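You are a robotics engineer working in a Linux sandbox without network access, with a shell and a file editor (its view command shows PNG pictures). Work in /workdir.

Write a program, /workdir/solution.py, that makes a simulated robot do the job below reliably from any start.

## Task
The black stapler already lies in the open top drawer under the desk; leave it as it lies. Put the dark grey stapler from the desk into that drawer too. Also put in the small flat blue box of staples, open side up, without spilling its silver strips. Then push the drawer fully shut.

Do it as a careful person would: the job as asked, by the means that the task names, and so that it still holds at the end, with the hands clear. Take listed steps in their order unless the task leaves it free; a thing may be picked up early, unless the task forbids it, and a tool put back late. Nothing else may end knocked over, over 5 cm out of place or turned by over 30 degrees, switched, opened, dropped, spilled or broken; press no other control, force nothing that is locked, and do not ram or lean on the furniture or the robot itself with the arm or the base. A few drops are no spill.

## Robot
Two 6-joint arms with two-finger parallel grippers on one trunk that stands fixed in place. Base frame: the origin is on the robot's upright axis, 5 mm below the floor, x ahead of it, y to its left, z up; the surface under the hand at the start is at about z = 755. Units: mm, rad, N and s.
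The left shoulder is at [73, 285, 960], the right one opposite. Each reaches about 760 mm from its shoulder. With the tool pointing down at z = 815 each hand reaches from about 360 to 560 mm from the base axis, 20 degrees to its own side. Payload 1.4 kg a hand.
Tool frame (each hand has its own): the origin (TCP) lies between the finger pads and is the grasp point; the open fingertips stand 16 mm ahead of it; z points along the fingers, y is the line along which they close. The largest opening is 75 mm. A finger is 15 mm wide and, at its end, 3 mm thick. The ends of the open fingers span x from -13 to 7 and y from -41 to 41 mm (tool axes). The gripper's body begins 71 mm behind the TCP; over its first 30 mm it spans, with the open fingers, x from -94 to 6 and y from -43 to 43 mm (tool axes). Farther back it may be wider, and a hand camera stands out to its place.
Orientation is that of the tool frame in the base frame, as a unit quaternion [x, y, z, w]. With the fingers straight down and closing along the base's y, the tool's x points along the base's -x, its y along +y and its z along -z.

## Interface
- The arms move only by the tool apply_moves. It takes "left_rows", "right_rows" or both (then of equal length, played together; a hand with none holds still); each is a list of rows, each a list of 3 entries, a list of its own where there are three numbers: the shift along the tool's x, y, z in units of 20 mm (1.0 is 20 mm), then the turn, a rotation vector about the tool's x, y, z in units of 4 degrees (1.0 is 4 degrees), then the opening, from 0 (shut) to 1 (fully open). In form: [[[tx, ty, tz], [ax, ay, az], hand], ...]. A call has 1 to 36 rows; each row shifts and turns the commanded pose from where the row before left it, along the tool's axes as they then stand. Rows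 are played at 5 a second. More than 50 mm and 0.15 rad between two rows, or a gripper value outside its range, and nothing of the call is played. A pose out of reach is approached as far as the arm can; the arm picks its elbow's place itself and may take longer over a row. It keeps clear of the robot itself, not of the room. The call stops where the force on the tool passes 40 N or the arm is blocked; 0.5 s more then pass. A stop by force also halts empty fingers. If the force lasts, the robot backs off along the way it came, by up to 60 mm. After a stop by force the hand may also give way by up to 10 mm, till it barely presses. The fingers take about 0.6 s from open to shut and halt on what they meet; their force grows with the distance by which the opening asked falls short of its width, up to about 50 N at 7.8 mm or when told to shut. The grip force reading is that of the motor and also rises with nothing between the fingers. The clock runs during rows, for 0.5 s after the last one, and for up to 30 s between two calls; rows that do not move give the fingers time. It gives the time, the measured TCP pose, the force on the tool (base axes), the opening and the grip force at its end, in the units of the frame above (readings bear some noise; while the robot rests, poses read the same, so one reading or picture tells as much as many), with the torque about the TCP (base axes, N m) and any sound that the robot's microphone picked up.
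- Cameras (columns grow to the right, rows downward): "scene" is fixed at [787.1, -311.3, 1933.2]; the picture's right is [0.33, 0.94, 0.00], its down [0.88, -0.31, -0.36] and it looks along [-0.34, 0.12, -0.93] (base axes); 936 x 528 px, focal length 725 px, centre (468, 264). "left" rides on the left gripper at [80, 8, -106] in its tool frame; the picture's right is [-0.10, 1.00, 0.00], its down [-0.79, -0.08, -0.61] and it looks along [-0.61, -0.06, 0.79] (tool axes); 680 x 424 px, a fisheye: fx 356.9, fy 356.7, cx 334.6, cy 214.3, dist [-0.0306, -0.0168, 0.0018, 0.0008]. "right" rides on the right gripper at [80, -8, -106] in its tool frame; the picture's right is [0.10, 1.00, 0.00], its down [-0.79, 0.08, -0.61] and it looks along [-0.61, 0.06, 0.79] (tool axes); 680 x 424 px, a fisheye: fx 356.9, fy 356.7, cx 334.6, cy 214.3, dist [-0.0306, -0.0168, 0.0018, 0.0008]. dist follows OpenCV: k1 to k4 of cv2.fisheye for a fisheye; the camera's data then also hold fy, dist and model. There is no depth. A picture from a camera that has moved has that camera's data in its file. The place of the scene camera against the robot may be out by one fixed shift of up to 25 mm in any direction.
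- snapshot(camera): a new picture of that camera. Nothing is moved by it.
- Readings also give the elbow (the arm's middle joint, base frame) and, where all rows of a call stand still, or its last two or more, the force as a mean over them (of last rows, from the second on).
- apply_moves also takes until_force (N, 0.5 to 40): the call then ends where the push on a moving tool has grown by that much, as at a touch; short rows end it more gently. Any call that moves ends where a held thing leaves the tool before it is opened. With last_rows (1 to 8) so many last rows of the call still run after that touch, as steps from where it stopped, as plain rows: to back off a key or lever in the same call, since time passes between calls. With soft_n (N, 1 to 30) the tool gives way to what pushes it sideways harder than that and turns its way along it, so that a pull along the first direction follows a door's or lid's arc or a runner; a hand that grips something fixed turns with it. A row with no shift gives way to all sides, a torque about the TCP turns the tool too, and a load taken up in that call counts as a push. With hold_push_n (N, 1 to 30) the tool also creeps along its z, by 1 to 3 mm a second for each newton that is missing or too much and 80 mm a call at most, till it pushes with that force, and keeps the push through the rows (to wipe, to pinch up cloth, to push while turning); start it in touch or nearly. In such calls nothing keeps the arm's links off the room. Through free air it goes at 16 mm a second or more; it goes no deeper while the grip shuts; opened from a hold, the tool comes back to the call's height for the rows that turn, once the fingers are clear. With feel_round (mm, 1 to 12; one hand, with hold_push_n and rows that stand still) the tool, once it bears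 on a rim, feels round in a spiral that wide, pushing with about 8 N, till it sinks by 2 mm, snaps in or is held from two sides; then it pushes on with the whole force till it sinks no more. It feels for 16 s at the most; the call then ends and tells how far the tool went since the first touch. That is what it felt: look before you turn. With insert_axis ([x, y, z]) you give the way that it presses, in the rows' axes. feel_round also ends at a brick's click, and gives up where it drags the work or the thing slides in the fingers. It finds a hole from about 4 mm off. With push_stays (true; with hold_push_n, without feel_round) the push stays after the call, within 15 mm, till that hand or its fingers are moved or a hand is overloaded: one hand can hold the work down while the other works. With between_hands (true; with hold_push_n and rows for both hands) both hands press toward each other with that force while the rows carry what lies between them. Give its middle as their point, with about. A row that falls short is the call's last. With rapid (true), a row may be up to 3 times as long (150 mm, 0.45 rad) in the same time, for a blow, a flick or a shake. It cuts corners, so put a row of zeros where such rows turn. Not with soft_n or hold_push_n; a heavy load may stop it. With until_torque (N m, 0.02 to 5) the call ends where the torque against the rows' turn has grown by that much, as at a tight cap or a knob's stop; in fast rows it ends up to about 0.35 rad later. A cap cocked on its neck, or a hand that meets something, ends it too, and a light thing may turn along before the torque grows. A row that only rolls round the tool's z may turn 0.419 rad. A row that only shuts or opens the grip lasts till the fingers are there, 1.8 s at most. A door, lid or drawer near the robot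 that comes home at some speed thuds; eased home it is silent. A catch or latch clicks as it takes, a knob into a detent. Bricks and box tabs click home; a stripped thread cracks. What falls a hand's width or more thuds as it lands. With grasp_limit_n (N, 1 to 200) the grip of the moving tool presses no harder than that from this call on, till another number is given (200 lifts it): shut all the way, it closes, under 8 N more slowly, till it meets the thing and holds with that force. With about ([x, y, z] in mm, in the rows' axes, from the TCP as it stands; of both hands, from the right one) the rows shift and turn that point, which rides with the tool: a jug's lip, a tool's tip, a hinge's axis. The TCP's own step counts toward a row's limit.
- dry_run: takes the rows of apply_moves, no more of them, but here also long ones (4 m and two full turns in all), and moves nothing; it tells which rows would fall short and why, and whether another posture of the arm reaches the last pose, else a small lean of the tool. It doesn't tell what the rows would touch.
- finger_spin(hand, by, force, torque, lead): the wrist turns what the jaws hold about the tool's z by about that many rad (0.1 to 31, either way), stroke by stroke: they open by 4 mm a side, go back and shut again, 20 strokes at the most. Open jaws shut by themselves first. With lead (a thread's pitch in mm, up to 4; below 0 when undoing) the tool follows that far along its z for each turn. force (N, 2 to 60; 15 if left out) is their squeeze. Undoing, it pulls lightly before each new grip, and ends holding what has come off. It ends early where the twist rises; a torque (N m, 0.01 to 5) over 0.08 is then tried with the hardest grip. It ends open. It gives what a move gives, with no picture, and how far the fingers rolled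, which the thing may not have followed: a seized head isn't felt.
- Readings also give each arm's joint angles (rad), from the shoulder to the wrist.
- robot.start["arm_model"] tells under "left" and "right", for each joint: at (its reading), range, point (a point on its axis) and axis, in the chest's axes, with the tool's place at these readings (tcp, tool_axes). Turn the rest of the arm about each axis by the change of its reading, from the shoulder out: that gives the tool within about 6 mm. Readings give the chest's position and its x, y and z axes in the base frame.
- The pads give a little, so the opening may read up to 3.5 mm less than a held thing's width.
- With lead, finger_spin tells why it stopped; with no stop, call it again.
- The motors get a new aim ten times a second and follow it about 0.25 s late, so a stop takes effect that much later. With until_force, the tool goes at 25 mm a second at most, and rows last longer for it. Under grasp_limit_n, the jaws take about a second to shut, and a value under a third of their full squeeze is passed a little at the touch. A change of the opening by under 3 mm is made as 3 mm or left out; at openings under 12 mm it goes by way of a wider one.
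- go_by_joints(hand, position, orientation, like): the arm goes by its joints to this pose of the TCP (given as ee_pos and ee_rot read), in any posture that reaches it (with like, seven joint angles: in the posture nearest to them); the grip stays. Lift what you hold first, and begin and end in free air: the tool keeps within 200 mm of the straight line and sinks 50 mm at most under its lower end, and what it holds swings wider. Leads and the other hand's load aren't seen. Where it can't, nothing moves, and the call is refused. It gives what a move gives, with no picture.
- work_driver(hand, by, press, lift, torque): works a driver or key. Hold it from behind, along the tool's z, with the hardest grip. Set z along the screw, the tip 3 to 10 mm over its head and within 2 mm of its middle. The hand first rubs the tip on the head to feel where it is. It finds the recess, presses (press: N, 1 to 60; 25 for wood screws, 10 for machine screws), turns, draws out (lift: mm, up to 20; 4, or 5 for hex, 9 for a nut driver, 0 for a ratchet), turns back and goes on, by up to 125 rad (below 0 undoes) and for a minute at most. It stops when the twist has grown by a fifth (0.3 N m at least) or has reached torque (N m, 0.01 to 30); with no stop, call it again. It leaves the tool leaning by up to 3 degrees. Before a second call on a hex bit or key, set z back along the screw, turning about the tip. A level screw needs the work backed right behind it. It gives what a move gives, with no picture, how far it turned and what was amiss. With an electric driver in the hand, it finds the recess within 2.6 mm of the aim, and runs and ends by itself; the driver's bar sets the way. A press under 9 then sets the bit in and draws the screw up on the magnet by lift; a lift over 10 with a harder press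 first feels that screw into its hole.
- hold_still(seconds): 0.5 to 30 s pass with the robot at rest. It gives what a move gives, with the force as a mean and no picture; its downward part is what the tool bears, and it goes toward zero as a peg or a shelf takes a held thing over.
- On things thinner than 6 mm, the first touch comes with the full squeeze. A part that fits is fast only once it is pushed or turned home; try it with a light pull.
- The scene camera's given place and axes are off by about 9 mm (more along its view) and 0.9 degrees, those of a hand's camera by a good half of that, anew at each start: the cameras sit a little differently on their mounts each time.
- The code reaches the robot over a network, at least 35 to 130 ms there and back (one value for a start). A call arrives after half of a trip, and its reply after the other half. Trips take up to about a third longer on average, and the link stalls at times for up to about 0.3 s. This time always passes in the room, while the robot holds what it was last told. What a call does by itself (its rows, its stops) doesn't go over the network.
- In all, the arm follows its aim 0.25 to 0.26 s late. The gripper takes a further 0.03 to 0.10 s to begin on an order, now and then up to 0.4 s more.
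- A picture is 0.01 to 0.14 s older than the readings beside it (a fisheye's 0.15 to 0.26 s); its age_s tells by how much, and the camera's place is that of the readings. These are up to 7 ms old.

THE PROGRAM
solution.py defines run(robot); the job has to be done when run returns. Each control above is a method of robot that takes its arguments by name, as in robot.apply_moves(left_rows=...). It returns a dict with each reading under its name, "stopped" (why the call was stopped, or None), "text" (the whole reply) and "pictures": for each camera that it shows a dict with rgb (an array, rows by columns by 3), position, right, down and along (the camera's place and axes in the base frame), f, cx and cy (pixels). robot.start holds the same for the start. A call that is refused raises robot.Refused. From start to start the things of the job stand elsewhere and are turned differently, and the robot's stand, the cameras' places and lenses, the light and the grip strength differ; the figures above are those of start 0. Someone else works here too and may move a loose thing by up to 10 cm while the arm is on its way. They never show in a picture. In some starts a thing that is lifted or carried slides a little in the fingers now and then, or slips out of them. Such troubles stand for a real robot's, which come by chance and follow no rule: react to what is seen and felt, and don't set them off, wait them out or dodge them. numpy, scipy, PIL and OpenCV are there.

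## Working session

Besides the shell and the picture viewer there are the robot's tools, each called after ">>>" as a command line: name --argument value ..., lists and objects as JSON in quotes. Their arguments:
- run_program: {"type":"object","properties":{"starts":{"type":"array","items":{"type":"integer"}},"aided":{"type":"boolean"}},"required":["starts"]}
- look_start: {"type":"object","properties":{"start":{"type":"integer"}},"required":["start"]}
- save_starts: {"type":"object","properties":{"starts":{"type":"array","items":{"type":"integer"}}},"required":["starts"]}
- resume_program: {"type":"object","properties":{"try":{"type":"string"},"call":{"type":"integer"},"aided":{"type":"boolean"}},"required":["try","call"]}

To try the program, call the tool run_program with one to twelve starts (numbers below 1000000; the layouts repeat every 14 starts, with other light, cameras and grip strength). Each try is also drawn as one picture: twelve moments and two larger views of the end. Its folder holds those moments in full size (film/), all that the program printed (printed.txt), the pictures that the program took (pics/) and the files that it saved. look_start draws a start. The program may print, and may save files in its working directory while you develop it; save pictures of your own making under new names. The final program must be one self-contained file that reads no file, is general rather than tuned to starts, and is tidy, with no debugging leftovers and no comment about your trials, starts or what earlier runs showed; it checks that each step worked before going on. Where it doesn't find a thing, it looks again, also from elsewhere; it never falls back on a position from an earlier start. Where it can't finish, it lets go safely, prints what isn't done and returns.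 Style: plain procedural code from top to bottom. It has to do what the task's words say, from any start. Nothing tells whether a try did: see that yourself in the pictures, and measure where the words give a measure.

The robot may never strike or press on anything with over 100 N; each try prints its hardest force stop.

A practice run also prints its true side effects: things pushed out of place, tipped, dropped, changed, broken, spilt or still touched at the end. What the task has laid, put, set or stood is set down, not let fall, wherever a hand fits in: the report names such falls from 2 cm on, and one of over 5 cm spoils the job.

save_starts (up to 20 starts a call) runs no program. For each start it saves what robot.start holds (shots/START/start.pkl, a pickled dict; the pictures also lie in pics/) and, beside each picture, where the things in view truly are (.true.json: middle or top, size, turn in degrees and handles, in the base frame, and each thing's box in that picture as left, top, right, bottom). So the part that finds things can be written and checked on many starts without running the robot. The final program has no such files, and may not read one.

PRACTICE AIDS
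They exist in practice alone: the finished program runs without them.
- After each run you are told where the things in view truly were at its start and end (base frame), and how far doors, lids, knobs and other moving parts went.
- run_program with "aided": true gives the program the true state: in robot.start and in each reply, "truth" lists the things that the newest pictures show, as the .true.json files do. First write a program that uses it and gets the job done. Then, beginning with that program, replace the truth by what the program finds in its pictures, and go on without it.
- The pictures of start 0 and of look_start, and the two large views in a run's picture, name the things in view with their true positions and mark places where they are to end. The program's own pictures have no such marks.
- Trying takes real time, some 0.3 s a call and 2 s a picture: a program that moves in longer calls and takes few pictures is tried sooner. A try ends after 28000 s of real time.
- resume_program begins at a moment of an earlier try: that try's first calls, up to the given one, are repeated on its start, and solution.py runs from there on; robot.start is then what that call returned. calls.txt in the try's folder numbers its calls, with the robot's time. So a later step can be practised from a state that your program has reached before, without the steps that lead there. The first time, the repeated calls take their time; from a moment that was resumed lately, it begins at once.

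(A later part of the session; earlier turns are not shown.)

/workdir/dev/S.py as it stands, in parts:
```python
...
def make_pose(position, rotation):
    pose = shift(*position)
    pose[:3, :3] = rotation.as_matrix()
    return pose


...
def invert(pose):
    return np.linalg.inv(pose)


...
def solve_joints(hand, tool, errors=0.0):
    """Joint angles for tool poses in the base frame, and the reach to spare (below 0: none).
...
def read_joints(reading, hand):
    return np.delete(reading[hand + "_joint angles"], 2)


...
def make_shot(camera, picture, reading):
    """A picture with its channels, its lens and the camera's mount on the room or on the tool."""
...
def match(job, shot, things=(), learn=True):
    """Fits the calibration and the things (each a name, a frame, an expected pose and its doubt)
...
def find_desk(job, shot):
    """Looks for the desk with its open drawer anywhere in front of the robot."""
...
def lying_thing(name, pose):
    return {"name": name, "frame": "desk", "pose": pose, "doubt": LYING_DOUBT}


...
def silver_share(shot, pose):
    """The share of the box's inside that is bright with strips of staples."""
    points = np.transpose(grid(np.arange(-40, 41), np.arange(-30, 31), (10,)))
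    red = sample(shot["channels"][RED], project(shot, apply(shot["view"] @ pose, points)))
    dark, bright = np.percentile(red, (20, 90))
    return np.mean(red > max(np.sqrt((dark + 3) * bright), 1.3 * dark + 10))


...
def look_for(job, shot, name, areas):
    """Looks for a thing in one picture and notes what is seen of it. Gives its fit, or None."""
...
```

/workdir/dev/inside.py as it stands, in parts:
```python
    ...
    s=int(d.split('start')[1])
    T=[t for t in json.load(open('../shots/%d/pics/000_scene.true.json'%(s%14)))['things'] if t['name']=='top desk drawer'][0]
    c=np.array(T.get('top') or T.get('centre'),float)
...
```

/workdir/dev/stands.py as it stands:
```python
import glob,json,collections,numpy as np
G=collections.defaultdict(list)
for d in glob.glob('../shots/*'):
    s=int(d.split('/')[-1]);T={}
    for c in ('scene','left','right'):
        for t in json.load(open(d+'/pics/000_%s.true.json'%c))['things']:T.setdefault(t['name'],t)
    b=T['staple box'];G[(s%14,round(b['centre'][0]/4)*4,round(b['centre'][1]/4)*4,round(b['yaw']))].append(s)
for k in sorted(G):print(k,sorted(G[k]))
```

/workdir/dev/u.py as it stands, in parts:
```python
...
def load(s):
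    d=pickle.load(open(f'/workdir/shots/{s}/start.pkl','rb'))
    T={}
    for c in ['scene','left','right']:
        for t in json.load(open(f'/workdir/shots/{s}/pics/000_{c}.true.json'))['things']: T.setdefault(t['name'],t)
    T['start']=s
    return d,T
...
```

>>> save_starts --starts '[364,365,366,367,368,369,370,371,372,373,374,375,376,377,378,379,380,381,382,383]'

```text
shots/364: start.pkl, pics/000_scene.true.json, pics/000_right.true.json, pics/000_left.true.json
shots/365: start.pkl, pics/000_scene.true.json, pics/000_right.true.json, pics/000_left.true.json
shots/366: start.pkl, pics/000_scene.true.json, pics/000_right.true.json, pics/000_left.true.json
shots/367: start.pkl, pics/000_scene.true.json, pics/000_right.true.json, pics/000_left.true.json
shots/368: start.pkl, pics/000_scene.true.json, pics/000_right.true.json, pics/000_left.true.json
shots/369: start.pkl, pics/000_scene.true.json, pics/000_right.true.json, pics/000_left.true.json
shots/370: start.pkl, pics/000_scene.true.json, pics/000_right.true.json, pics/000_left.true.json
shots/371: start.pkl, pics/000_scene.true.json, pics/000_right.true.json, pics/000_left.true.json
shots/372: start.pkl, pics/000_scene.true.json, pics/000_right.true.json, pics/000_left.true.json
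shots/373: start.pkl, pics/000_scene.true.json, pics/000_right.true.json, pics/000_left.true.json
shots/374: start.pkl, pics/000_scene.true.json, pics/000_right.true.json, pics/000_left.true.json
shots/375: start.pkl, pics/000_scene.true.json, pics/000_right.true.json, pics/000_left.true.json
shots/376: start.pkl, pics/000_scene.true.json, pics/000_right.true.json, pics/000_left.true.json
shots/377: start.pkl, pics/000_scene.true.json, pics/000_right.true.json, pics/000_left.true.json
shots/378: start.pkl, pics/000_scene.true.json, pics/000_right.true.json, pics/000_left.true.json
shots/379: start.pkl, pics/000_scene.true.json, pics/000_right.true.json, pics/000_left.true.json
shots/380: start.pkl, pics/000_scene.true.json, pics/000_right.true.json, pics/000_left.true.json
shots/381: start.pkl, pics/000_scene.true.json, pics/000_right.true.json, pics/000_left.true.json
shots/382: start.pkl, pics/000_scene.true.json, pics/000_right.true.json, pics/000_left.true.json
shots/383: start.pkl, pics/000_scene.true.json, pics/000_right.true.json, pics/000_left.true.json
```

>>> save_starts --starts '[384,385,386,387,388,389,390,391,392,393,394,395,396,397,398,399,400,401,402,403]'

```text
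shots/384: start.pkl, pics/000_scene.true.json, pics/000_right.true.json, pics/000_left.true.json
shots/385: start.pkl, pics/000_scene.true.json, pics/000_right.true.json, pics/000_left.true.json
shots/386: start.pkl, pics/000_scene.true.json, pics/000_right.true.json, pics/000_left.true.json
shots/387: start.pkl, pics/000_scene.true.json, pics/000_right.true.json, pics/000_left.true.json
shots/388: start.pkl, pics/000_scene.true.json, pics/000_right.true.json, pics/000_left.true.json
shots/389: start.pkl, pics/000_scene.true.json, pics/000_right.true.json, pics/000_left.true.json
shots/390: start.pkl, pics/000_scene.true.json, pics/000_right.true.json, pics/000_left.true.json
shots/391: start.pkl, pics/000_scene.true.json, pics/000_right.true.json, pics/000_left.true.json
shots/392: start.pkl, pics/000_scene.true.json, pics/000_right.true.json, pics/000_left.true.json
shots/393: start.pkl, pics/000_scene.true.json, pics/000_right.true.json, pics/000_left.true.json
shots/394: start.pkl, pics/000_scene.true.json, pics/000_right.true.json, pics/000_left.true.json
shots/395: start.pkl, pics/000_scene.true.json, pics/000_right.true.json, pics/000_left.true.json
shots/396: start.pkl, pics/000_scene.true.json, pics/000_right.true.json, pics/000_left.true.json
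shots/397: start.pkl, pics/000_scene.true.json, pics/000_right.true.json, pics/000_left.true.json
shots/398: start.pkl, pics/000_scene.true.json, pics/000_right.true.json, pics/000_left.true.json
shots/399: start.pkl, pics/000_scene.true.json, pics/000_right.true.json, pics/000_left.true.json
shots/400: start.pkl, pics/000_scene.true.json, pics/000_right.true.json, pics/000_left.true.json
shots/401: start.pkl, pics/000_scene.true.json, pics/000_right.true.json, pics/000_left.true.json
shots/402: start.pkl, pics/000_scene.true.json, pics/000_right.true.json, pics/000_left.true.json
shots/403: start.pkl, pics/000_scene.true.json, pics/000_right.true.json, pics/000_left.true.json
```

>>> save_starts --starts '[404,405,406,407,408,409,410,411,412,413,414,415,416,417,418,419,420,421,422,423]'

```text
shots/404: start.pkl, pics/000_scene.true.json, pics/000_right.true.json, pics/000_left.true.json
shots/405: start.pkl, pics/000_scene.true.json, pics/000_right.true.json, pics/000_left.true.json
shots/406: start.pkl, pics/000_scene.true.json, pics/000_right.true.json, pics/000_left.true.json
shots/407: start.pkl, pics/000_scene.true.json, pics/000_right.true.json, pics/000_left.true.json
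shots/408: start.pkl, pics/000_scene.true.json, pics/000_right.true.json, pics/000_left.true.json
shots/409: start.pkl, pics/000_scene.true.json, pics/000_right.true.json, pics/000_left.true.json
shots/410: start.pkl, pics/000_scene.true.json, pics/000_right.true.json, pics/000_left.true.json
shots/411: start.pkl, pics/000_scene.true.json, pics/000_right.true.json, pics/000_left.true.json
shots/412: start.pkl, pics/000_scene.true.json, pics/000_right.true.json, pics/000_left.true.json
shots/413: start.pkl, pics/000_scene.true.json, pics/000_right.true.json, pics/000_left.true.json
shots/414: start.pkl, pics/000_scene.true.json, pics/000_right.true.json, pics/000_left.true.json
shots/415: start.pkl, pics/000_scene.true.json, pics/000_right.true.json, pics/000_left.true.json
shots/416: start.pkl, pics/000_scene.true.json, pics/000_right.true.json, pics/000_left.true.json
shots/417: start.pkl, pics/000_scene.true.json, pics/000_right.true.json, pics/000_left.true.json
shots/418: start.pkl, pics/000_scene.true.json, pics/000_right.true.json, pics/000_left.true.json
shots/419: start.pkl, pics/000_scene.true.json, pics/000_right.true.json, pics/000_left.true.json
shots/420: start.pkl, pics/000_scene.true.json, pics/000_right.true.json, pics/000_left.true.json
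shots/421: start.pkl, pics/000_scene.true.json, pics/000_right.true.json, pics/000_left.true.json
shots/422: start.pkl, pics/000_scene.true.json, pics/000_right.true.json, pics/000_left.true.json
shots/423: start.pkl, pics/000_scene.true.json, pics/000_right.true.json, pics/000_left.true.json
```

```bash
cd /workdir/dev; sed -i 's/print(k,sorted(G\[k\]))/print(k,len(G[k]),sorted(G[k])[-4:])/' stands.py; python3 stands.py
```

```text
(0, 416, -360, 175) 11 [378, 392, 406, 420]
(1, 412, -320, 176) 10 [379, 393, 407, 421]
(1, 544, -44, -139) 1 [337]
(2, 416, -288, -176) 12 [380, 394, 408, 422]
(3, 440, -344, 179) 12 [381, 395, 409, 423]
(4, 432, -232, -176) 6 [354, 368, 382, 410]
(4, 432, -228, -176) 5 [46, 326, 340, 396]
(5, 380, -264, -179) 9 [369, 383, 397, 411]
(5, 428, -212, -179) 2 [33, 47]
(6, 468, -228, -176) 11 [370, 384, 398, 412]
(7, 340, -348, 174) 12 [371, 385, 399, 413]
(8, 432, -320, -179) 11 [372, 386, 400, 414]
(9, 416, -360, 175) 11 [373, 387, 401, 415]
(10, 416, -344, 177) 11 [374, 388, 402, 416]
(11, 444, -312, -178) 11 [375, 389, 403, 417]
(12, 480, -124, -141) 1 [96]
(12, 560, -60, -141) 13 [376, 390, 404, 418]
(13, 352, -308, 177) 11 [377, 391, 405, 419]
```

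>>> run_program --starts '[47,96,337,500,501,502,503,504,505,506,507,511]'

```text
start 47: the program ran to its end; ended at 225 s after 123 calls; force stops 0; side effects: none; picture: runs/029_start47/film.png
truly, at the start (base frame, mm): grey stapler middle [268.0, -322.0, 756.0], turned 172.0 degrees; top desk drawer top [512.0, 55.0, 460.0], turned -179.0 degrees; staple box middle [428.0, -212.0, 747.0], turned -179.0 degrees; top drawer middle [513.0, 69.0, 487.0], slid to 341.0 (shut 0.0, open 350.0); grey stapler release button middle [278.0, -253.0, 756.0], slid to -0.0 (shut 0.0, open 3.0); staple strip middle [402.0, -215.0, 747.0], turned -176.0 degrees; grey stapler lever middle [267.0, -330.0, 784.0], turned to -0.0 degrees (shut 0.0, open 10.0); staple strip middle [428.0, -213.0, 747.0], turned -179.0 degrees; staple strip middle [454.0, -212.0, 747.0], turned 178.0 degrees
truly, at the end (base frame, mm): top drawer middle [518.0, -272.0, 487.0], slid to -0.0 (shut 0.0, open 350.0); desk lamp middle [127.0, -742.0, 968.0], turned -89.0 degrees; desk lamp switch middle [200.0, -788.0, 762.0], slid to -0.0 (shut 0.0, open 2.0); desk lamp plug middle [328.0, -854.0, 910.0], turned -179.0 degrees; white box lid middle [557.0, -750.0, 924.0], turned -179.0 degrees; desk lamp cord middle [325.0, -818.0, 784.0]; white storage box middle [557.0, -750.0, 840.0], turned -179.0 degrees
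truly, parts that move: top drawer slides from 0 (shut) to 350 (open) mm: 341 at the start, 0 to 341 on the way, -0 at the end; grey stapler release button slides from 0 (shut) to 3 (open) mm: -0 at the start, -0 to -0 on the way, -0 at the end; grey stapler lever turns from 0 (shut) to 10 (open) degrees: -0 at the start, -0 to -0 on the way, -0 at the end; drawer key turns from 0 (shut) to 90 (open) degrees: 0 at the start, 0 to 0 on the way, 0 at the end; grey stapler tray slides from 0 (shut) to 82 (open) mm: 0.2 at the start, 0 to 0.2 on the way, 0.1 at the end; black stapler lever turns from 0 (shut) to 12 (open) degrees: -0 at the start, -0 to -0 on the way, -0 at the end; desk lamp switch slides from 0 (shut) to 2 (open) mm: -0 at the start, -0 to -0 on the way, -0 at the end; black stapler magazine turns from 0 (shut) to 8 (open) degrees: 0 at the start, 0 to 0 on the way, 0 at the end
Done: both things are in the drawer and it is shut.

start 96: the program ran to its end; ended at 154 s after 92 calls; force stops 0; side effects: none; picture: runs/029_start96/film.png
truly, at the start (base frame, mm): grey stapler middle [379.0, -275.0, 776.0], turned -141.0 degrees; top desk drawer top [380.0, 137.0, 480.0], turned -141.0 degrees; staple box middle [481.0, -125.0, 767.0], turned -141.0 degrees; top drawer middle [372.0, 148.0, 506.0], slid to 341.0 (shut 0.0, open 350.0); grey stapler release button middle [335.0, -221.0, 775.0], slid to -0.0 (shut 0.0, open 3.0); grey stapler lever middle [384.0, -281.0, 804.0], turned to -0.0 degrees (shut 0.0, open 10.0); staple strip middle [462.0, -143.0, 767.0], turned -138.0 degrees; staple strip middle [482.0, -126.0, 767.0], turned -141.0 degrees; staple strip middle [501.0, -108.0, 767.0], turned -144.0 degrees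; drawer key middle [146.0, 180.0, 589.0], turned to 0.0 degrees (shut 0.0, open 90.0)
truly, at the end (base frame, mm): top drawer middle [589.0, -116.0, 506.0], slid to -0.0 (shut 0.0, open 350.0); invoice top sheet middle [221.0, -707.0, 760.0], its own corners [[205.0, -579.0, 760.0], [96.0, -679.0, 760.0], [238.0, -834.0, 760.0], [347.0, -735.0, 760.0]], 100% lying open; invoice bottom sheet middle [216.0, -707.0, 760.0], its own corners [[197.0, -580.0, 760.0], [90.0, -683.0, 760.0], [236.0, -834.0, 760.0], [343.0, -731.0, 760.0]], 100% lying open; desk lamp middle [575.0, -727.0, 988.0], turned -51.0 degrees
truly, parts that move: top drawer slides from 0 (shut) to 350 (open) mm: 341 at the start, -0 to 341 on the way, -0 at the end; grey stapler release button slides from 0 (shut) to 3 (open) mm: -0 at the start, -0 to -0 on the way, -0 at the end; grey stapler lever turns from 0 (shut) to 10 (open) degrees: -0 at the start, -0 to -0 on the way, -0 at the end; drawer key turns from 0 (shut) to 90 (open) degrees: 0 at the start, 0 to 0 on the way, 0 at the end; black stapler lever turns from 0 (shut) to 12 (open) degrees: -0 at the start, -0 to -0 on the way, -0 at the end; black stapler tray slides from 0 (shut) to 82 (open) mm: 0.2 at the start, 0.2 to 0.2 on the way, 0.2 at the end; black stapler magazine turns from 0 (shut) to 8 (open) degrees: 0 at the start, 0 to 0.1 on the way, 0 at the end; middle drawer slides from 0 (shut) to 350 (open) mm: 0 at the start, 0 to 0 on the way, 0 at the end
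Done: both things are in the drawer and it is shut.

start 337: the program ran to its end; ended at 273 s after 155 calls; force stops 0; side effects: none; picture: runs/029_start337/film.png
truly, at the start (base frame, mm): grey stapler middle [488.0, -175.0, 765.0], turned 138.0 degrees; top desk drawer top [437.0, 214.0, 469.0], turned -139.0 degrees; staple box middle [544.0, -45.0, 756.0], turned -139.0 degrees; top drawer middle [429.0, 226.0, 496.0], slid to 341.0 (shut 0.0, open 350.0); invoice top sheet middle [298.0, -632.0, 750.0], its own corners [[279.0, -505.0, 750.0], [172.0, -608.0, 750.0], [317.0, -759.0, 750.0], [424.0, -657.0, 750.0]], 100% lying open; invoice bottom sheet middle [293.0, -633.0, 749.0], its own corners [[271.0, -506.0, 749.0], [166.0, -611.0, 749.0], [315.0, -759.0, 749.0], [420.0, -654.0, 749.0]], 100% lying open; grey stapler lever middle [482.0, -181.0, 793.0], turned to -0.0 degrees (shut 0.0, open 10.0); grey stapler tray middle [480.0, -184.0, 776.0], slid to 0.2 (shut 0.0, open 82.0); grey stapler magazine middle [490.0, -173.0, 781.0], turned to 0.0 degrees (shut 0.0, open 6.0); desk lamp middle [652.0, -644.0, 977.0], turned -49.0 degrees; drawer key middle [202.0, 253.0, 578.0], turned to 0.0 degrees (shut 0.0, open 90.0); sticky notes middle [358.0, -825.0, 754.0], turned -147.0 degrees; order form top sheet middle [151.0, -753.0, 750.0], its own corners [[147.0, -624.0, 750.0], [29.0, -713.0, 750.0], [154.0, -881.0, 750.0], [273.0, -792.0, 750.0]], 100% lying open; staple strip middle [564.0, -28.0, 756.0], turned -142.0 degrees; staple strip middle [545.0, -45.0, 756.0], turned -139.0 degrees; staple strip middle [526.0, -63.0, 756.0], turned -136.0 degrees
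truly, at the end (base frame, mm): top drawer middle [652.0, -33.0, 496.0], slid to -0.0 (shut 0.0, open 350.0); invoice top sheet middle [298.0, -632.0, 750.0], its own corners [[279.0, -505.0, 750.0], [172.0, -608.0, 750.0], [317.0, -759.0, 750.0], [424.0, -657.0, 750.0]], 100% lying open; invoice bottom sheet middle [293.0, -633.0, 749.0], its own corners [[271.0, -506.0, 749.0], [166.0, -611.0, 749.0], [315.0, -759.0, 749.0], [420.0, -654.0, 749.0]], 100% lying open; order form top sheet middle [151.0, -753.0, 750.0], its own corners [[147.0, -624.0, 750.0], [29.0, -713.0, 750.0], [154.0, -881.0, 750.0], [273.0, -792.0, 750.0]], 100% lying open; order form bottom sheet middle [146.0, -753.0, 749.0], its own corners [[139.0, -625.0, 749.0], [23.0, -716.0, 749.0], [153.0, -881.0, 749.0], [269.0, -790.0, 749.0]], 100% lying open; sticky notes middle [358.0, -825.0, 754.0], turned -147.0 degrees; desk lamp middle [652.0, -644.0, 977.0], turned -49.0 degrees
truly, parts that move: top drawer slides from 0 (shut) to 350 (open) mm: 341 at the start, 0 to 341 on the way, -0 at the end; grey stapler lever turns from 0 (shut) to 10 (open) degrees: -0 at the start, -0 to 2.1 on the way, -0 at the end; grey stapler tray slides from 0 (shut) to 82 (open) mm: 0.2 at the start, 0 to 0.2 on the way, 0.2 at the end; grey stapler magazine turns from 0 (shut) to 6 (open) degrees: 0 at the start, 0 to 2.1 on the way, 0 at the end; drawer key turns from 0 (shut) to 90 (open) degrees: 0 at the start, 0 to 0 on the way, 0 at the end; desk lamp switch slides from 0 (shut) to 2 (open) mm: -0 at the start, -0 to -0 on the way, -0 at the end; lock bar slides from 0 (shut) to 6 (open) mm: -0 at the start, -0 to -0 on the way, -0 at the end; black stapler lever turns from 0 (shut) to 12 (open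) degrees: -0 at the start, -0 to -0 on the way, -0 at the end
Done: both things are in the drawer and it is shut.

start 500: the program ran to its end; ended at 309 s after 170 calls; force stops 0; side effects: none; picture: runs/029_start500/film.png
truly, at the start (base frame, mm): grey stapler middle [298.0, -465.0, 775.0], turned 115.0 degrees; top desk drawer top [518.0, -81.0, 479.0], turned 177.0 degrees; staple box middle [415.0, -342.0, 766.0], turned 177.0 degrees; top drawer middle [520.0, -67.0, 506.0], slid to 341.0 (shut 0.0, open 350.0); grey stapler lever middle [290.0, -468.0, 803.0], turned to -0.0 degrees (shut 0.0, open 10.0); staple strip middle [389.0, -342.0, 766.0], turned 180.0 degrees; grey stapler magazine middle [301.0, -464.0, 791.0], turned to 0.0 degrees (shut 0.0, open 6.0); grey stapler tray middle [287.0, -470.0, 786.0], slid to 0.2 (shut 0.0, open 82.0); staple strip middle [415.0, -343.0, 766.0], turned 177.0 degrees; grey stapler release button middle [361.0, -436.0, 774.0], slid to -0.0 (shut 0.0, open 3.0); staple strip middle [441.0, -343.0, 766.0], turned 174.0 degrees; drawer key middle [376.0, 110.0, 588.0], turned to 0.0 degrees (shut 0.0, open 90.0)
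truly, at the end (base frame, mm): top drawer middle [500.0, -408.0, 506.0], slid to -0.0 (shut 0.0, open 350.0); drawer key middle [356.0, -231.0, 588.0], turned to 0.0 degrees (shut 0.0, open 90.0)
truly, parts that move: top drawer slides from 0 (shut) to 350 (open) mm: 341 at the start, 0 to 341 on the way, -0 at the end; grey stapler lever turns from 0 (shut) to 10 (open) degrees: -0 at the start, -0 to -0 on the way, -0 at the end; grey stapler magazine turns from 0 (shut) to 6 (open) degrees: 0 at the start, 0 to 0 on the way, 0 at the end; grey stapler tray slides from 0 (shut) to 82 (open) mm: 0.2 at the start, 0.2 to 0.2 on the way, 0.2 at the end; grey stapler release button slides from 0 (shut) to 3 (open) mm: -0 at the start, -0 to -0 on the way, -0 at the end; drawer key turns from 0 (shut) to 90 (open) degrees: 0 at the start, 0 to 0 on the way, 0 at the end; black stapler lever turns from 0 (shut) to 12 (open) degrees: -0 at the start, -0 to -0 on the way, -0 at the end; middle drawer slides from 0 (shut) to 350 (open) mm: 0 at the start, 0 to 0 on the way, 0 at the end
The box is not between the fingers; looking for it.
Not done: the box could not be taken and laid into the drawer.

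start 501: the program ran to its end; ended at 159 s after 92 calls; force stops 0; side effects: none; picture: runs/029_start501/film.png
truly, at the start (base frame, mm): grey stapler middle [281.0, -301.0, 768.0], turned 140.0 degrees; top desk drawer top [524.0, -42.0, 472.0], turned -178.0 degrees; staple box middle [445.0, -310.0, 759.0], turned -178.0 degrees; top drawer middle [525.0, -28.0, 499.0], slid to 341.0 (shut 0.0, open 350.0); grey stapler lever middle [276.0, -307.0, 796.0], turned to -0.0 degrees (shut 0.0, open 10.0); grey stapler magazine middle [283.0, -298.0, 784.0], turned to 0.0 degrees (shut 0.0, open 6.0); grey stapler release button middle [326.0, -247.0, 768.0], slid to -0.0 (shut 0.0, open 3.0); grey stapler tray middle [274.0, -310.0, 779.0], slid to 0.2 (shut 0.0, open 82.0); staple strip middle [419.0, -313.0, 759.0], turned -175.0 degrees; staple strip middle [445.0, -311.0, 759.0], turned -178.0 degrees; staple strip middle [471.0, -309.0, 759.0], turned 179.0 degrees; drawer key middle [365.0, 136.0, 582.0], turned to 0.0 degrees (shut 0.0, open 90.0)
truly, at the end (base frame, mm): top drawer middle [537.0, -369.0, 499.0], slid to -0.0 (shut 0.0, open 350.0); desk lamp middle [154.0, -846.0, 980.0], turned -88.0 degrees
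truly, parts that move: top drawer slides from 0 (shut) to 350 (open) mm: 341 at the start, -0 to 341 on the way, -0 at the end; grey stapler lever turns from 0 (shut) to 10 (open) degrees: -0 at the start, -0 to -0 on the way, -0 at the end; grey stapler magazine turns from 0 (shut) to 6 (open) degrees: 0 at the start, 0 to 0 on the way, 0 at the end; grey stapler release button slides from 0 (shut) to 3 (open) mm: -0 at the start, -0 to -0 on the way, -0 at the end; grey stapler tray slides from 0 (shut) to 82 (open) mm: 0.2 at the start, 0 to 0.2 on the way, 0 at the end; drawer key turns from 0 (shut) to 90 (open) degrees: 0 at the start, 0 to 0 on the way, 0 at the end; black stapler lever turns from 0 (shut) to 12 (open) degrees: -0 at the start, -0 to -0 on the way, -0 at the end; middle drawer slides from 0 (shut) to 350 (open) mm: 0 at the start, 0 to 0 on the way, 0 at the end
Done: both things are in the drawer and it is shut.

start 502: the program ran to its end; ended at 257 s after 149 calls; force stops 0; side effects: none; picture: runs/029_start502/film.png
truly, at the start (base frame, mm): grey stapler middle [456.0, -211.0, 758.0], turned -141.0 degrees; top desk drawer top [458.0, 200.0, 462.0], turned -141.0 degrees; staple box middle [558.0, -61.0, 749.0], turned -141.0 degrees; top drawer middle [450.0, 211.0, 488.0], slid to 341.0 (shut 0.0, open 350.0); grey stapler release button middle [412.0, -157.0, 757.0], slid to -0.0 (shut 0.0, open 3.0); grey stapler lever middle [461.0, -217.0, 786.0], turned to -0.0 degrees (shut 0.0, open 10.0); staple strip middle [540.0, -79.0, 749.0], turned -138.0 degrees; staple strip middle [559.0, -62.0, 749.0], turned -141.0 degrees; staple strip middle [578.0, -45.0, 749.0], turned -144.0 degrees; drawer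 key middle [224.0, 244.0, 571.0], turned to 0.0 degrees (shut 0.0, open 90.0)
truly, at the end (base frame, mm): top drawer middle [666.0, -52.0, 488.0], slid to -0.0 (shut 0.0, open 350.0); invoice top sheet middle [299.0, -643.0, 742.0], its own corners [[283.0, -516.0, 742.0], [173.0, -616.0, 742.0], [315.0, -771.0, 742.0], [424.0, -671.0, 742.0]], 100% lying open; invoice bottom sheet middle [294.0, -644.0, 742.0], its own corners [[274.0, -517.0, 742.0], [168.0, -619.0, 742.0], [313.0, -771.0, 742.0], [420.0, -668.0, 742.0]], 100% lying open; order form top sheet middle [149.0, -760.0, 742.0], its own corners [[148.0, -632.0, 742.0], [28.0, -717.0, 742.0], [149.0, -889.0, 742.0], [270.0, -803.0, 742.0]], 100% lying open; order form bottom sheet middle [144.0, -760.0, 742.0], its own corners [[140.0, -632.0, 742.0], [22.0, -721.0, 742.0], [148.0, -889.0, 742.0], [266.0, -800.0, 742.0]], 100% lying open
truly, parts that move: top drawer slides from 0 (shut) to 350 (open) mm: 341 at the start, -0 to 341 on the way, -0 at the end; grey stapler release button slides from 0 (shut) to 3 (open) mm: -0 at the start, -0 to -0 on the way, -0 at the end; grey stapler lever turns from 0 (shut) to 10 (open) degrees: -0 at the start, -0 to -0 on the way, -0 at the end; drawer key turns from 0 (shut) to 90 (open) degrees: 0 at the start, 0 to 0 on the way, 0 at the end; lock bar slides from 0 (shut) to 6 (open) mm: -0 at the start, -0 to -0 on the way, -0 at the end; black stapler lever turns from 0 (shut) to 12 (open) degrees: -0 at the start, -0 to -0 on the way, -0 at the end; black stapler tray slides from 0 (shut) to 82 (open) mm: 0.2 at the start, 0.2 to 0.2 on the way, 0.2 at the end; black stapler release button slides from 0 (shut) to 3 (open) mm: -0 at the start, -0 to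 -0 on the way, -0 at the end
Done: both things are in the drawer and it is shut.

start 503: the program ran to its end; ended at 174 s after 95 calls; force stops 0; side effects: none; picture: runs/029_start503/film.png
truly, at the start (base frame, mm): grey stapler middle [228.0, -417.0, 773.0], turned 156.0 degrees; top desk drawer top [455.0, -47.0, 477.0], turned 177.0 degrees; staple box middle [352.0, -308.0, 764.0], turned 177.0 degrees; top drawer middle [456.0, -33.0, 503.0], slid to 341.0 (shut 0.0, open 350.0); grey stapler release button middle [257.0, -353.0, 772.0], slid to -0.0 (shut 0.0, open 3.0); staple strip middle [326.0, -308.0, 764.0], turned 180.0 degrees; grey stapler lever middle [225.0, -424.0, 800.0], turned to -0.0 degrees (shut 0.0, open 10.0); staple strip middle [352.0, -309.0, 764.0], turned 177.0 degrees; staple strip middle [378.0, -309.0, 764.0], turned 174.0 degrees; drawer key middle [312.0, 144.0, 586.0], turned to 0.0 degrees (shut 0.0, open 90.0)
truly, at the end (base frame, mm): top drawer middle [438.0, -373.0, 503.0], slid to -0.0 (shut 0.0, open 350.0); white box lid middle [443.0, -853.0, 941.0], turned 177.0 degrees; drawer key middle [293.0, -197.0, 586.0], turned to 0.0 degrees (shut 0.0, open 90.0); desk lamp middle [16.0, -815.0, 984.0], turned -93.0 degrees
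truly, parts that move: top drawer slides from 0 (shut) to 350 (open) mm: 341 at the start, -0 to 341 on the way, -0 at the end; grey stapler release button slides from 0 (shut) to 3 (open) mm: -0 at the start, -0 to -0 on the way, -0 at the end; grey stapler lever turns from 0 (shut) to 10 (open) degrees: -0 at the start, -0 to -0 on the way, -0 at the end; drawer key turns from 0 (shut) to 90 (open) degrees: 0 at the start, 0 to 0 on the way, 0 at the end; grey stapler tray slides from 0 (shut) to 82 (open) mm: 0.2 at the start, 0 to 0.2 on the way, 0 at the end; lock bar slides from 0 (shut) to 6 (open) mm: -0 at the start, -0 to -0 on the way, -0 at the end; black stapler lever turns from 0 (shut) to 12 (open) degrees: -0 at the start, -0 to -0 on the way, -0 at the end; middle drawer slides from 0 (shut) to 350 (open) mm: 0 at the start, 0 to 0 on the way, 0 at the end
Done: both things are in the drawer and it is shut.

start 504: the program ran to its end; ended at 167 s after 97 calls; force stops 0; side effects: none; picture: runs/029_start504/film.png
truly, at the start (base frame, mm): grey stapler middle [236.0, -370.0, 756.0], turned 89.0 degrees; top desk drawer top [525.0, -103.0, 460.0], turned 175.0 degrees; staple box middle [415.0, -361.0, 747.0], turned 175.0 degrees; top drawer middle [527.0, -90.0, 487.0], slid to 341.0 (shut 0.0, open 350.0); grey stapler lever middle [228.0, -370.0, 784.0], turned to -0.0 degrees (shut 0.0, open 10.0); grey stapler magazine middle [240.0, -370.0, 772.0], turned to 0.0 degrees (shut 0.0, open 6.0); grey stapler tray middle [225.0, -370.0, 767.0], slid to 0.2 (shut 0.0, open 82.0); staple strip middle [389.0, -361.0, 747.0], turned 178.0 degrees; staple strip middle [415.0, -362.0, 747.0], turned 175.0 degrees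; staple strip middle [441.0, -363.0, 747.0], turned 172.0 degrees; drawer key middle [388.0, 91.0, 569.0], turned to 0.0 degrees (shut 0.0, open 90.0)
truly, at the end (base frame, mm): top drawer middle [498.0, -430.0, 487.0], slid to -0.0 (shut 0.0, open 350.0); drawer key middle [359.0, -248.0, 569.0], turned to 0.0 degrees (shut 0.0, open 90.0)
truly, parts that move: top drawer slides from 0 (shut) to 350 (open) mm: 341 at the start, -0 to 341 on the way, -0 at the end; grey stapler lever turns from 0 (shut) to 10 (open) degrees: -0 at the start, -0 to -0 on the way, -0 at the end; grey stapler magazine turns from 0 (shut) to 6 (open) degrees: 0 at the start, 0 to 0 on the way, 0 at the end; grey stapler tray slides from 0 (shut) to 82 (open) mm: 0.2 at the start, 0 to 0.2 on the way, 0 at the end; drawer key turns from 0 (shut) to 90 (open) degrees: 0 at the start, 0 to 0 on the way, 0 at the end; black stapler lever turns from 0 (shut) to 12 (open) degrees: -0 at the start, -0 to -0 on the way, -0 at the end; black stapler release button slides from 0 (shut) to 3 (open) mm: -0 at the start, -0 to -0 on the way, -0 at the end; lock bar slides from 0 (shut) to 6 (open) mm: -0 at the start, -0 to -0 on the way, -0 at the end
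Done: both things are in the drawer and it is shut.

start 505: the program ran to its end; ended at 354 s after 175 calls; force stops 0; side effects: none; picture: runs/029_start505/film.png
truly, at the start (base frame, mm): grey stapler middle [488.0, -175.0, 765.0], turned 138.0 degrees; top desk drawer top [437.0, 214.0, 469.0], turned -139.0 degrees; staple box middle [544.0, -45.0, 756.0], turned -139.0 degrees; top drawer middle [429.0, 226.0, 496.0], slid to 341.0 (shut 0.0, open 350.0); invoice top sheet middle [298.0, -632.0, 749.0], its own corners [[279.0, -505.0, 749.0], [172.0, -608.0, 749.0], [317.0, -759.0, 749.0], [424.0, -657.0, 749.0]], 100% lying open; invoice bottom sheet middle [293.0, -633.0, 749.0], its own corners [[271.0, -506.0, 749.0], [166.0, -611.0, 749.0], [315.0, -759.0, 749.0], [420.0, -654.0, 749.0]], 100% lying open; grey stapler lever middle [482.0, -181.0, 793.0], turned to -0.0 degrees (shut 0.0, open 10.0); grey stapler tray middle [480.0, -184.0, 776.0], slid to 0.2 (shut 0.0, open 82.0); desk lamp middle [652.0, -644.0, 977.0], turned -49.0 degrees; grey stapler magazine middle [490.0, -173.0, 780.0], turned to 0.0 degrees (shut 0.0, open 6.0); sticky notes middle [358.0, -825.0, 754.0], turned -147.0 degrees; order form top sheet middle [151.0, -753.0, 749.0], its own corners [[147.0, -624.0, 749.0], [29.0, -713.0, 749.0], [154.0, -881.0, 749.0], [273.0, -792.0, 749.0]], 100% lying open; order form bottom sheet middle [146.0, -753.0, 749.0], its own corners [[139.0, -625.0, 749.0], [23.0, -716.0, 749.0], [153.0, -881.0, 749.0], [269.0, -790.0, 749.0]], 100% lying open; grey stapler release button middle [534.0, -123.0, 764.0], slid to -0.0 (shut 0.0, open 3.0); staple strip middle [526.0, -63.0, 756.0], turned -136.0 degrees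; staple strip middle [545.0, -45.0, 756.0], turned -139.0 degrees
truly, at the end (base frame, mm): top drawer middle [652.0, -33.0, 496.0], slid to -0.0 (shut 0.0, open 350.0); invoice top sheet middle [298.0, -632.0, 749.0], its own corners [[279.0, -505.0, 749.0], [172.0, -608.0, 749.0], [317.0, -759.0, 749.0], [424.0, -657.0, 749.0]], 100% lying open; invoice bottom sheet middle [293.0, -633.0, 749.0], its own corners [[271.0, -506.0, 749.0], [166.0, -611.0, 749.0], [315.0, -759.0, 749.0], [420.0, -654.0, 749.0]], 100% lying open; order form top sheet middle [151.0, -753.0, 749.0], its own corners [[147.0, -624.0, 749.0], [29.0, -713.0, 749.0], [154.0, -881.0, 749.0], [273.0, -792.0, 749.0]], 100% lying open; order form bottom sheet middle [146.0, -753.0, 749.0], its own corners [[139.0, -625.0, 749.0], [23.0, -716.0, 749.0], [153.0, -881.0, 749.0], [269.0, -790.0, 749.0]], 100% lying open; sticky notes middle [358.0, -825.0, 754.0], turned -147.0 degrees; desk lamp middle [652.0, -644.0, 977.0], turned -49.0 degrees
truly, parts that move: top drawer slides from 0 (shut) to 350 (open) mm: 341 at the start, -0 to 341 on the way, -0 at the end; grey stapler lever turns from 0 (shut) to 10 (open) degrees: -0 at the start, -0 to -0 on the way, -0 at the end; grey stapler tray slides from 0 (shut) to 82 (open) mm: 0.2 at the start, 0.2 to 0.2 on the way, 0.2 at the end; grey stapler magazine turns from 0 (shut) to 6 (open) degrees: 0 at the start, 0 to 0 on the way, 0 at the end; grey stapler release button slides from 0 (shut) to 3 (open) mm: -0 at the start, -0 to -0 on the way, -0 at the end; drawer key turns from 0 (shut) to 90 (open) degrees: 0 at the start, 0 to 0 on the way, 0 at the end; black stapler lever turns from 0 (shut) to 12 (open) degrees: -0 at the start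, -0 to -0 on the way, -0 at the end; black stapler magazine turns from 0 (shut) to 8 (open) degrees: 0 at the start, 0 to 0 on the way, 0 at the end
The stapler is not between the fingers; looking for it.
Done: both things are in the drawer and it is shut.

start 506: the program ran to its end; ended at 156 s after 91 calls; force stops 0; side effects: none; picture: runs/029_start506/film.png
truly, at the start (base frame, mm): grey stapler middle [297.0, -283.0, 769.0], turned 39.0 degrees; top desk drawer top [489.0, -17.0, 473.0], turned -176.0 degrees; staple box middle [418.0, -288.0, 760.0], turned -176.0 degrees; top drawer middle [489.0, -3.0, 500.0], slid to 341.0 (shut 0.0, open 350.0); grey stapler lever middle [292.0, -277.0, 797.0], turned to -0.0 degrees (shut 0.0, open 10.0); grey stapler tray middle [290.0, -274.0, 780.0], slid to 0.2 (shut 0.0, open 82.0); staple strip middle [392.0, -291.0, 760.0], turned -173.0 degrees; staple strip middle [418.0, -289.0, 760.0], turned -176.0 degrees; staple strip middle [444.0, -286.0, 760.0], turned -179.0 degrees; drawer key middle [325.0, 156.0, 582.0], turned to 0.0 degrees (shut 0.0, open 90.0)
truly, at the end (base frame, mm): top drawer middle [510.0, -343.0, 500.0], slid to -0.0 (shut 0.0, open 350.0); desk lamp middle [141.0, -831.0, 981.0], turned -86.0 degrees
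truly, parts that move: top drawer slides from 0 (shut) to 350 (open) mm: 341 at the start, -0 to 341 on the way, -0 at the end; grey stapler lever turns from 0 (shut) to 10 (open) degrees: -0 at the start, -0 to -0 on the way, -0 at the end; grey stapler tray slides from 0 (shut) to 82 (open) mm: 0.2 at the start, 0 to 0.2 on the way, 0 at the end; drawer key turns from 0 (shut) to 90 (open) degrees: 0 at the start, 0 to 0 on the way, 0 at the end; black stapler lever turns from 0 (shut) to 12 (open) degrees: -0 at the start, -0 to -0 on the way, -0 at the end; black stapler tray slides from 0 (shut) to 82 (open) mm: 0.2 at the start, 0.2 to 0.2 on the way, 0.2 at the end; black stapler magazine turns from 0 (shut) to 8 (open) degrees: 0 at the start, 0 to 0 on the way, 0 at the end; middle drawer slides from 0 (shut) to 350 (open) mm: 0 at the start, 0 to 0 on the way, 0 at the end
Done: both things are in the drawer and it is shut.

start 507: the program ran to its end; ended at 174 s after 95 calls; force stops 0; side effects: none; picture: runs/029_start507/film.png
truly, at the start (base frame, mm): grey stapler middle [286.0, -376.0, 766.0], turned -11.0 degrees; top desk drawer top [534.0, -81.0, 470.0], turned 179.0 degrees; staple box middle [440.0, -345.0, 757.0], turned 179.0 degrees; top drawer middle [535.0, -67.0, 497.0], slid to 341.0 (shut 0.0, open 350.0); grey stapler lever middle [288.0, -369.0, 794.0], turned to -0.0 degrees (shut 0.0, open 10.0); grey stapler tray middle [289.0, -365.0, 777.0], slid to 0.2 (shut 0.0, open 82.0); staple strip middle [414.0, -346.0, 757.0], turned -178.0 degrees; staple strip middle [440.0, -346.0, 757.0], turned 179.0 degrees; staple strip middle [466.0, -345.0, 757.0], turned 176.0 degrees; drawer key middle [385.0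, 105.0, 579.0], turned to 0.0 degrees (shut 0.0, open 90.0)
truly, at the end (base frame, mm): top drawer middle [528.0, -408.0, 497.0], slid to -0.0 (shut 0.0, open 350.0); drawer key middle [377.0, -236.0, 579.0], turned to 0.0 degrees (shut 0.0, open 90.0); desk lamp middle [119.0, -863.0, 978.0], turned -91.0 degrees
truly, parts that move: top drawer slides from 0 (shut) to 350 (open) mm: 341 at the start, -0 to 341 on the way, -0 at the end; grey stapler lever turns from 0 (shut) to 10 (open) degrees: -0 at the start, -0 to -0 on the way, -0 at the end; grey stapler tray slides from 0 (shut) to 82 (open) mm: 0.2 at the start, 0 to 0.2 on the way, 0 at the end; drawer key turns from 0 (shut) to 90 (open) degrees: 0 at the start, 0 to 0 on the way, 0 at the end; black stapler lever turns from 0 (shut) to 12 (open) degrees: -0 at the start, -0 to -0 on the way, -0 at the end; black stapler tray slides from 0 (shut) to 82 (open) mm: 0.2 at the start, 0.2 to 0.2 on the way, 0.2 at the end; black stapler magazine turns from 0 (shut) to 8 (open) degrees: 0 at the start, 0 to 0 on the way, 0 at the end; middle drawer slides from 0 (shut) to 350 (open) mm: 0 at the start, 0 to 0 on the way, 0 at the end
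Done: both things are in the drawer and it is shut.

start 511: the program ran to its end; ended at 162 s after 93 calls; force stops 0; side effects: none; picture: runs/029_start511/film.png
truly, at the start (base frame, mm): grey stapler middle [242.0, -441.0, 774.0], turned 54.0 degrees; top desk drawer top [454.0, -93.0, 478.0], turned 174.0 degrees; staple box middle [339.0, -348.0, 765.0], turned 174.0 degrees; top drawer middle [457.0, -80.0, 505.0], slid to 341.0 (shut 0.0, open 350.0); grey stapler lever middle [236.0, -436.0, 802.0], turned to -0.0 degrees (shut 0.0, open 10.0); staple strip middle [313.0, -348.0, 765.0], turned 177.0 degrees; staple strip middle [339.0, -349.0, 765.0], turned 174.0 degrees; grey stapler magazine middle [245.0, -443.0, 790.0], turned to 0.0 degrees (shut 0.0, open 6.0); grey stapler tray middle [233.0, -434.0, 785.0], slid to 0.2 (shut 0.0, open 82.0); staple strip middle [364.0, -351.0, 765.0], turned 171.0 degrees; grey stapler release button middle [299.0, -482.0, 774.0], slid to -0.0 (shut 0.0, open 3.0); drawer key middle [321.0, 104.0, 588.0], turned to 0.0 degrees (shut 0.0, open 90.0)
truly, at the end (base frame, mm): top drawer middle [421.0, -419.0, 505.0], slid to -0.0 (shut 0.0, open 350.0); drawer key middle [285.0, -235.0, 588.0], turned to 0.0 degrees (shut 0.0, open 90.0)
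truly, parts that move: top drawer slides from 0 (shut) to 350 (open) mm: 341 at the start, -0 to 341 on the way, -0 at the end; grey stapler lever turns from 0 (shut) to 10 (open) degrees: -0 at the start, -0 to -0 on the way, -0 at the end; grey stapler magazine turns from 0 (shut) to 6 (open) degrees: 0 at the start, 0 to 0 on the way, 0 at the end; grey stapler tray slides from 0 (shut) to 82 (open) mm: 0.2 at the start, 0 to 0.2 on the way, 0 at the end; grey stapler release button slides from 0 (shut) to 3 (open) mm: -0 at the start, -0 to -0 on the way, -0 at the end; drawer key turns from 0 (shut) to 90 (open) degrees: 0 at the start, 0 to 0 on the way, 0 at the end; black stapler lever turns from 0 (shut) to 12 (open) degrees: -0 at the start, -0 to -0 on the way, -0 at the end; black stapler release button slides from 0 (shut) to 3 (open) mm: -0 at the start, -0 to -0 on the way, -0 at the end
Done: both things are in the drawer and it is shut.
```

```bash
cd /workdir/dev; for s in 500 505; do echo == $s; grep snapshot ../runs/029_start$s/calls.txt | awk '{print $1}' > /tmp/a; ls ../runs/029_start$s/pics/*.png | tail -n +4 | sed 's/.*\///; s/.png//; s/ight//; s/eft//; s/cene//' > /tmp/b; paste -d: /tmp/a /tmp/b | tr '\n' ' '; echo; done
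sed -i "s/%(s%14)))/%({505:337,323:337,47:47,96:96,337:337}.get(s,s%14))))/" inside.py; python3 inside.py 029 && python3 -c "
import cv2;im=cv2.imread('inside_029.png');cv2.imwrite('inside_029.png',cv2.resize(im,None,fx=.8,fy=.8,interpolation=cv2.INTER_AREA))"
```

```text
== 500
1:001_r 2:002_l 3:003_s 4:004_s 5:005_s 8:009_r 10:012_r 12:014_r 21:025_r 23:028_r 25:030_r 32:039_r 36:044_r 38:047_r 40:049_r 42:051_r 50:061_r 52:064_r 54:066_r 62:076_s 63:077_r 65:080_r 67:082_r 69:085_s 70:086_r 72:088_r 74:091_r 76:094_s 77:095_r 79:097_r 81:100_r 83:102_s 84:103_r 86:105_r 88:108_r 90:110_s 91:111_r 93:113_r 100:121_r 102:123_s 103:124_r 105:126_r 107:128_r 109:131_s 110:132_r 112:134_r 114:136_r 116:139_s 117:140_r 119:142_r 121:144_r 123:147_s 124:148_r 126:150_r 128:152_r 130:155_s 131:156_r 133:158_r 135:160_r 137:163_s 138:164_r 140:166_r 142:168_r 146:173_l 154:182_l 155:183_s 158:186_r 168:197_r 169:198_s 
== 505
1:001_r 2:002_l 3:003_s 4:004_s 5:005_s 8:009_r 10:012_r 12:014_r 22:026_r 25:030_r 31:037_r 35:042_r 38:047_l 40:049_l 42:052_l 54:066_l 59:072_s 60:073_r 61:075_l 63:079_s 65:082_l 67:084_l 69:086_l 79:097_l 82:101_l 84:103_l 92:112_l 96:116_l 99:120_r 101:122_r 103:124_r 111:133_r 113:136_r 121:144_r 125:148_r 128:152_l 130:154_l 132:156_l 139:164_l 141:166_l 143:168_l 151:177_l 155:181_l 156:182_s 157:183_r 158:184_l 160:186_l 173:200_l 174:201_s 
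```

View /workdir/dev/inside_029.png

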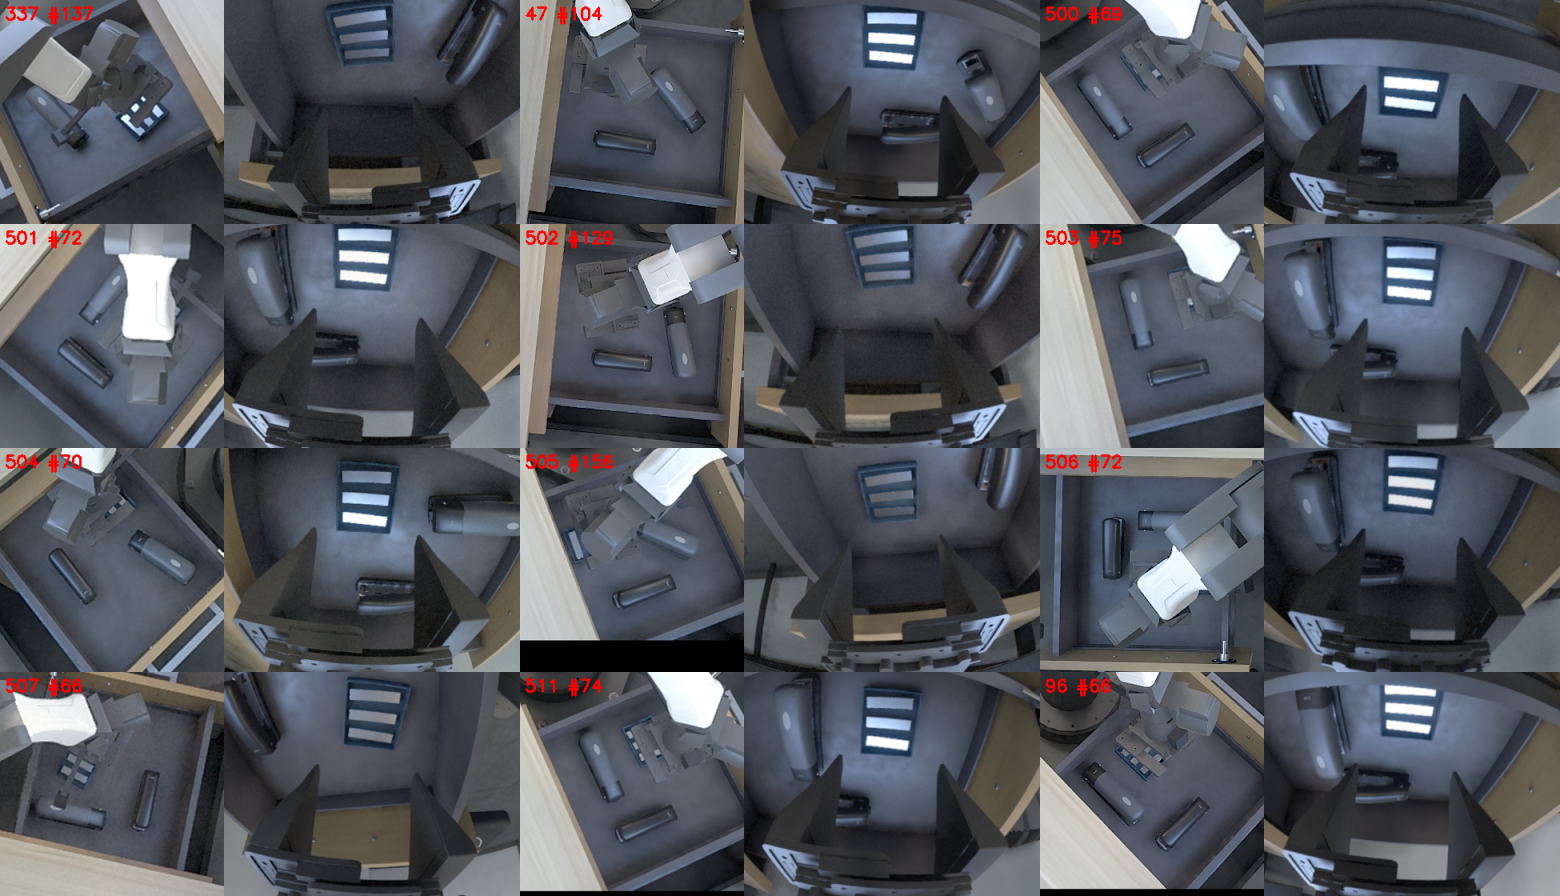

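>>> save_starts --starts '[500]'

```text
shots/500: start.pkl, pics/000_scene.true.json, pics/000_right.true.json, pics/000_left.true.json
```

```bash
cd /workdir/dev; sed -n 54,62p ../runs/029_start500/calls.txt | cut -c1-120; cat > t_500.py <<'E'
from u import *
import S,glob
st=pickle.load(open('../shots/500/start.pkl','rb'))
mount={h:S.make_shot(h,st['pictures'][h],st)['mount'] for h in S.HANDS}
r=dict(st)
def shot(n,gap=75):
    f=glob.glob('../runs/029_start500/pics/%03d_*.png'%n)[0][:-4];p=json.load(open(f+'.json'));p['rgb']=cv2.imread(f+'.png')[...,::-1];h=f.split('_')[-1]
    if h!='scene':
        T=S.make_pose(p['position'],Rot.from_matrix(np.array([p['right'],p['down'],p['along']]).T))@S.invert(mount[h])
        r[h+'_joint angles']=np.insert(S.solve_joints(h,T)[0],2,0);r[h+'_finger_gap']=gap
    return S.make_shot(h,p,dict(r))
job={'reading':st,'state':np.zeros(S.STATE_SIZE),'doubt':np.diag(S.FIRST_DOUBT**2),'first joints':{h:S.read_joints(st,h) for h in S.HANDS},'things':{},'lost':True,'felt':[],'held':None}
print(S.find_desk(job,S.make_shot('scene',st['pictures']['scene'],st)))
for n,g in ((1,75),(2,75),(3,75),(9,66),(12,66),(28,40),(30,40),(44,66),(47,75),(49,75),(64,65),(66,65)):S.match(job,shot(n,g))
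for n in (77,80,82,86,88,91,113,121):
    sh=shot(n);S.match(job,sh)
    e=S.match(job,sh,[S.lying_thing('box',job['things']['box'])],learn=False)[1][0] if job['things'] else None
    f=S.look_for(job,sh,'box',[S.IN_DRAWER])
    print(n,e and ('%.2f %.2f'%(e['found'],e['in view']),e['pose'][:3,3]),f and f['pose'][:3,3],f and '%.2f'%S.silver_share(sh,f['pose']))
E
OMP_NUM_THREADS=1 python3 t_500.py; grep -n "def share_found" -A12 p3_vision.py
```

```text
54 95.0 s snapshot
55 97.5 s apply_moves
56 98.9 s apply_moves
57 99.9 s apply_moves
58 101.0 s apply_moves
59 102.2 s apply_moves
60 103.6 s apply_moves
61 105.4 s apply_moves
62 105.6 s snapshot
True
77 None [-77.62  48.96   0.04] 0.47
80 ('1.00 0.64', array([-78.83,  47.73,   0.06])) [-78.83  47.73   0.06] 0.45
82 ('1.00 0.50', array([-79.6 ,  48.06,   0.06])) None None
86 ('1.00 0.73', array([-77.88,  49.56,   0.02])) [-77.88  49.56   0.02] 0.48
88 ('0.97 0.65', array([-78.24,  49.7 ,   0.08])) [-78.24  49.7    0.08] 0.45
91 ('1.00 0.51', array([-79.19,  48.78,   0.07])) None None
113 ('1.00 0.64', array([-78.37,  48.96,   0.06])) [-78.37  48.96   0.06] 0.45
121 ('1.00 0.42', array([-80.11,  48.36,   0.03])) None None
362:def share_found(name, edges, on_edge):
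363-    """How much of a thing's outline lies on edges. Its worst side and its label count most."""
364-    x, y = (edges["point"][:, :2] / SIZE[name][:2]).T
365-    label = edges["channel"] == GREY
366-    sides = [on_edge[side & ~label] for side in (x > abs(y), -x > abs(y), y > abs(x), -y > abs(x))]
367-    worst = min((side.sum() + 1) / (len(side) + 1) for side in sides)
368-    share = (2 * on_edge.sum() / max(len(on_edge), 8) + worst) / 3
369-    return 0.6 * share + 0.4 * on_edge[label].mean() if label.sum() > 3 else share
370-
371-
372-def find_desk(job, shot):
373-    """Looks for the desk with its open drawer anywhere in front of the robot."""
374-    # Each line has two ends, the way to its brighter side, a channel and a number of points.
```

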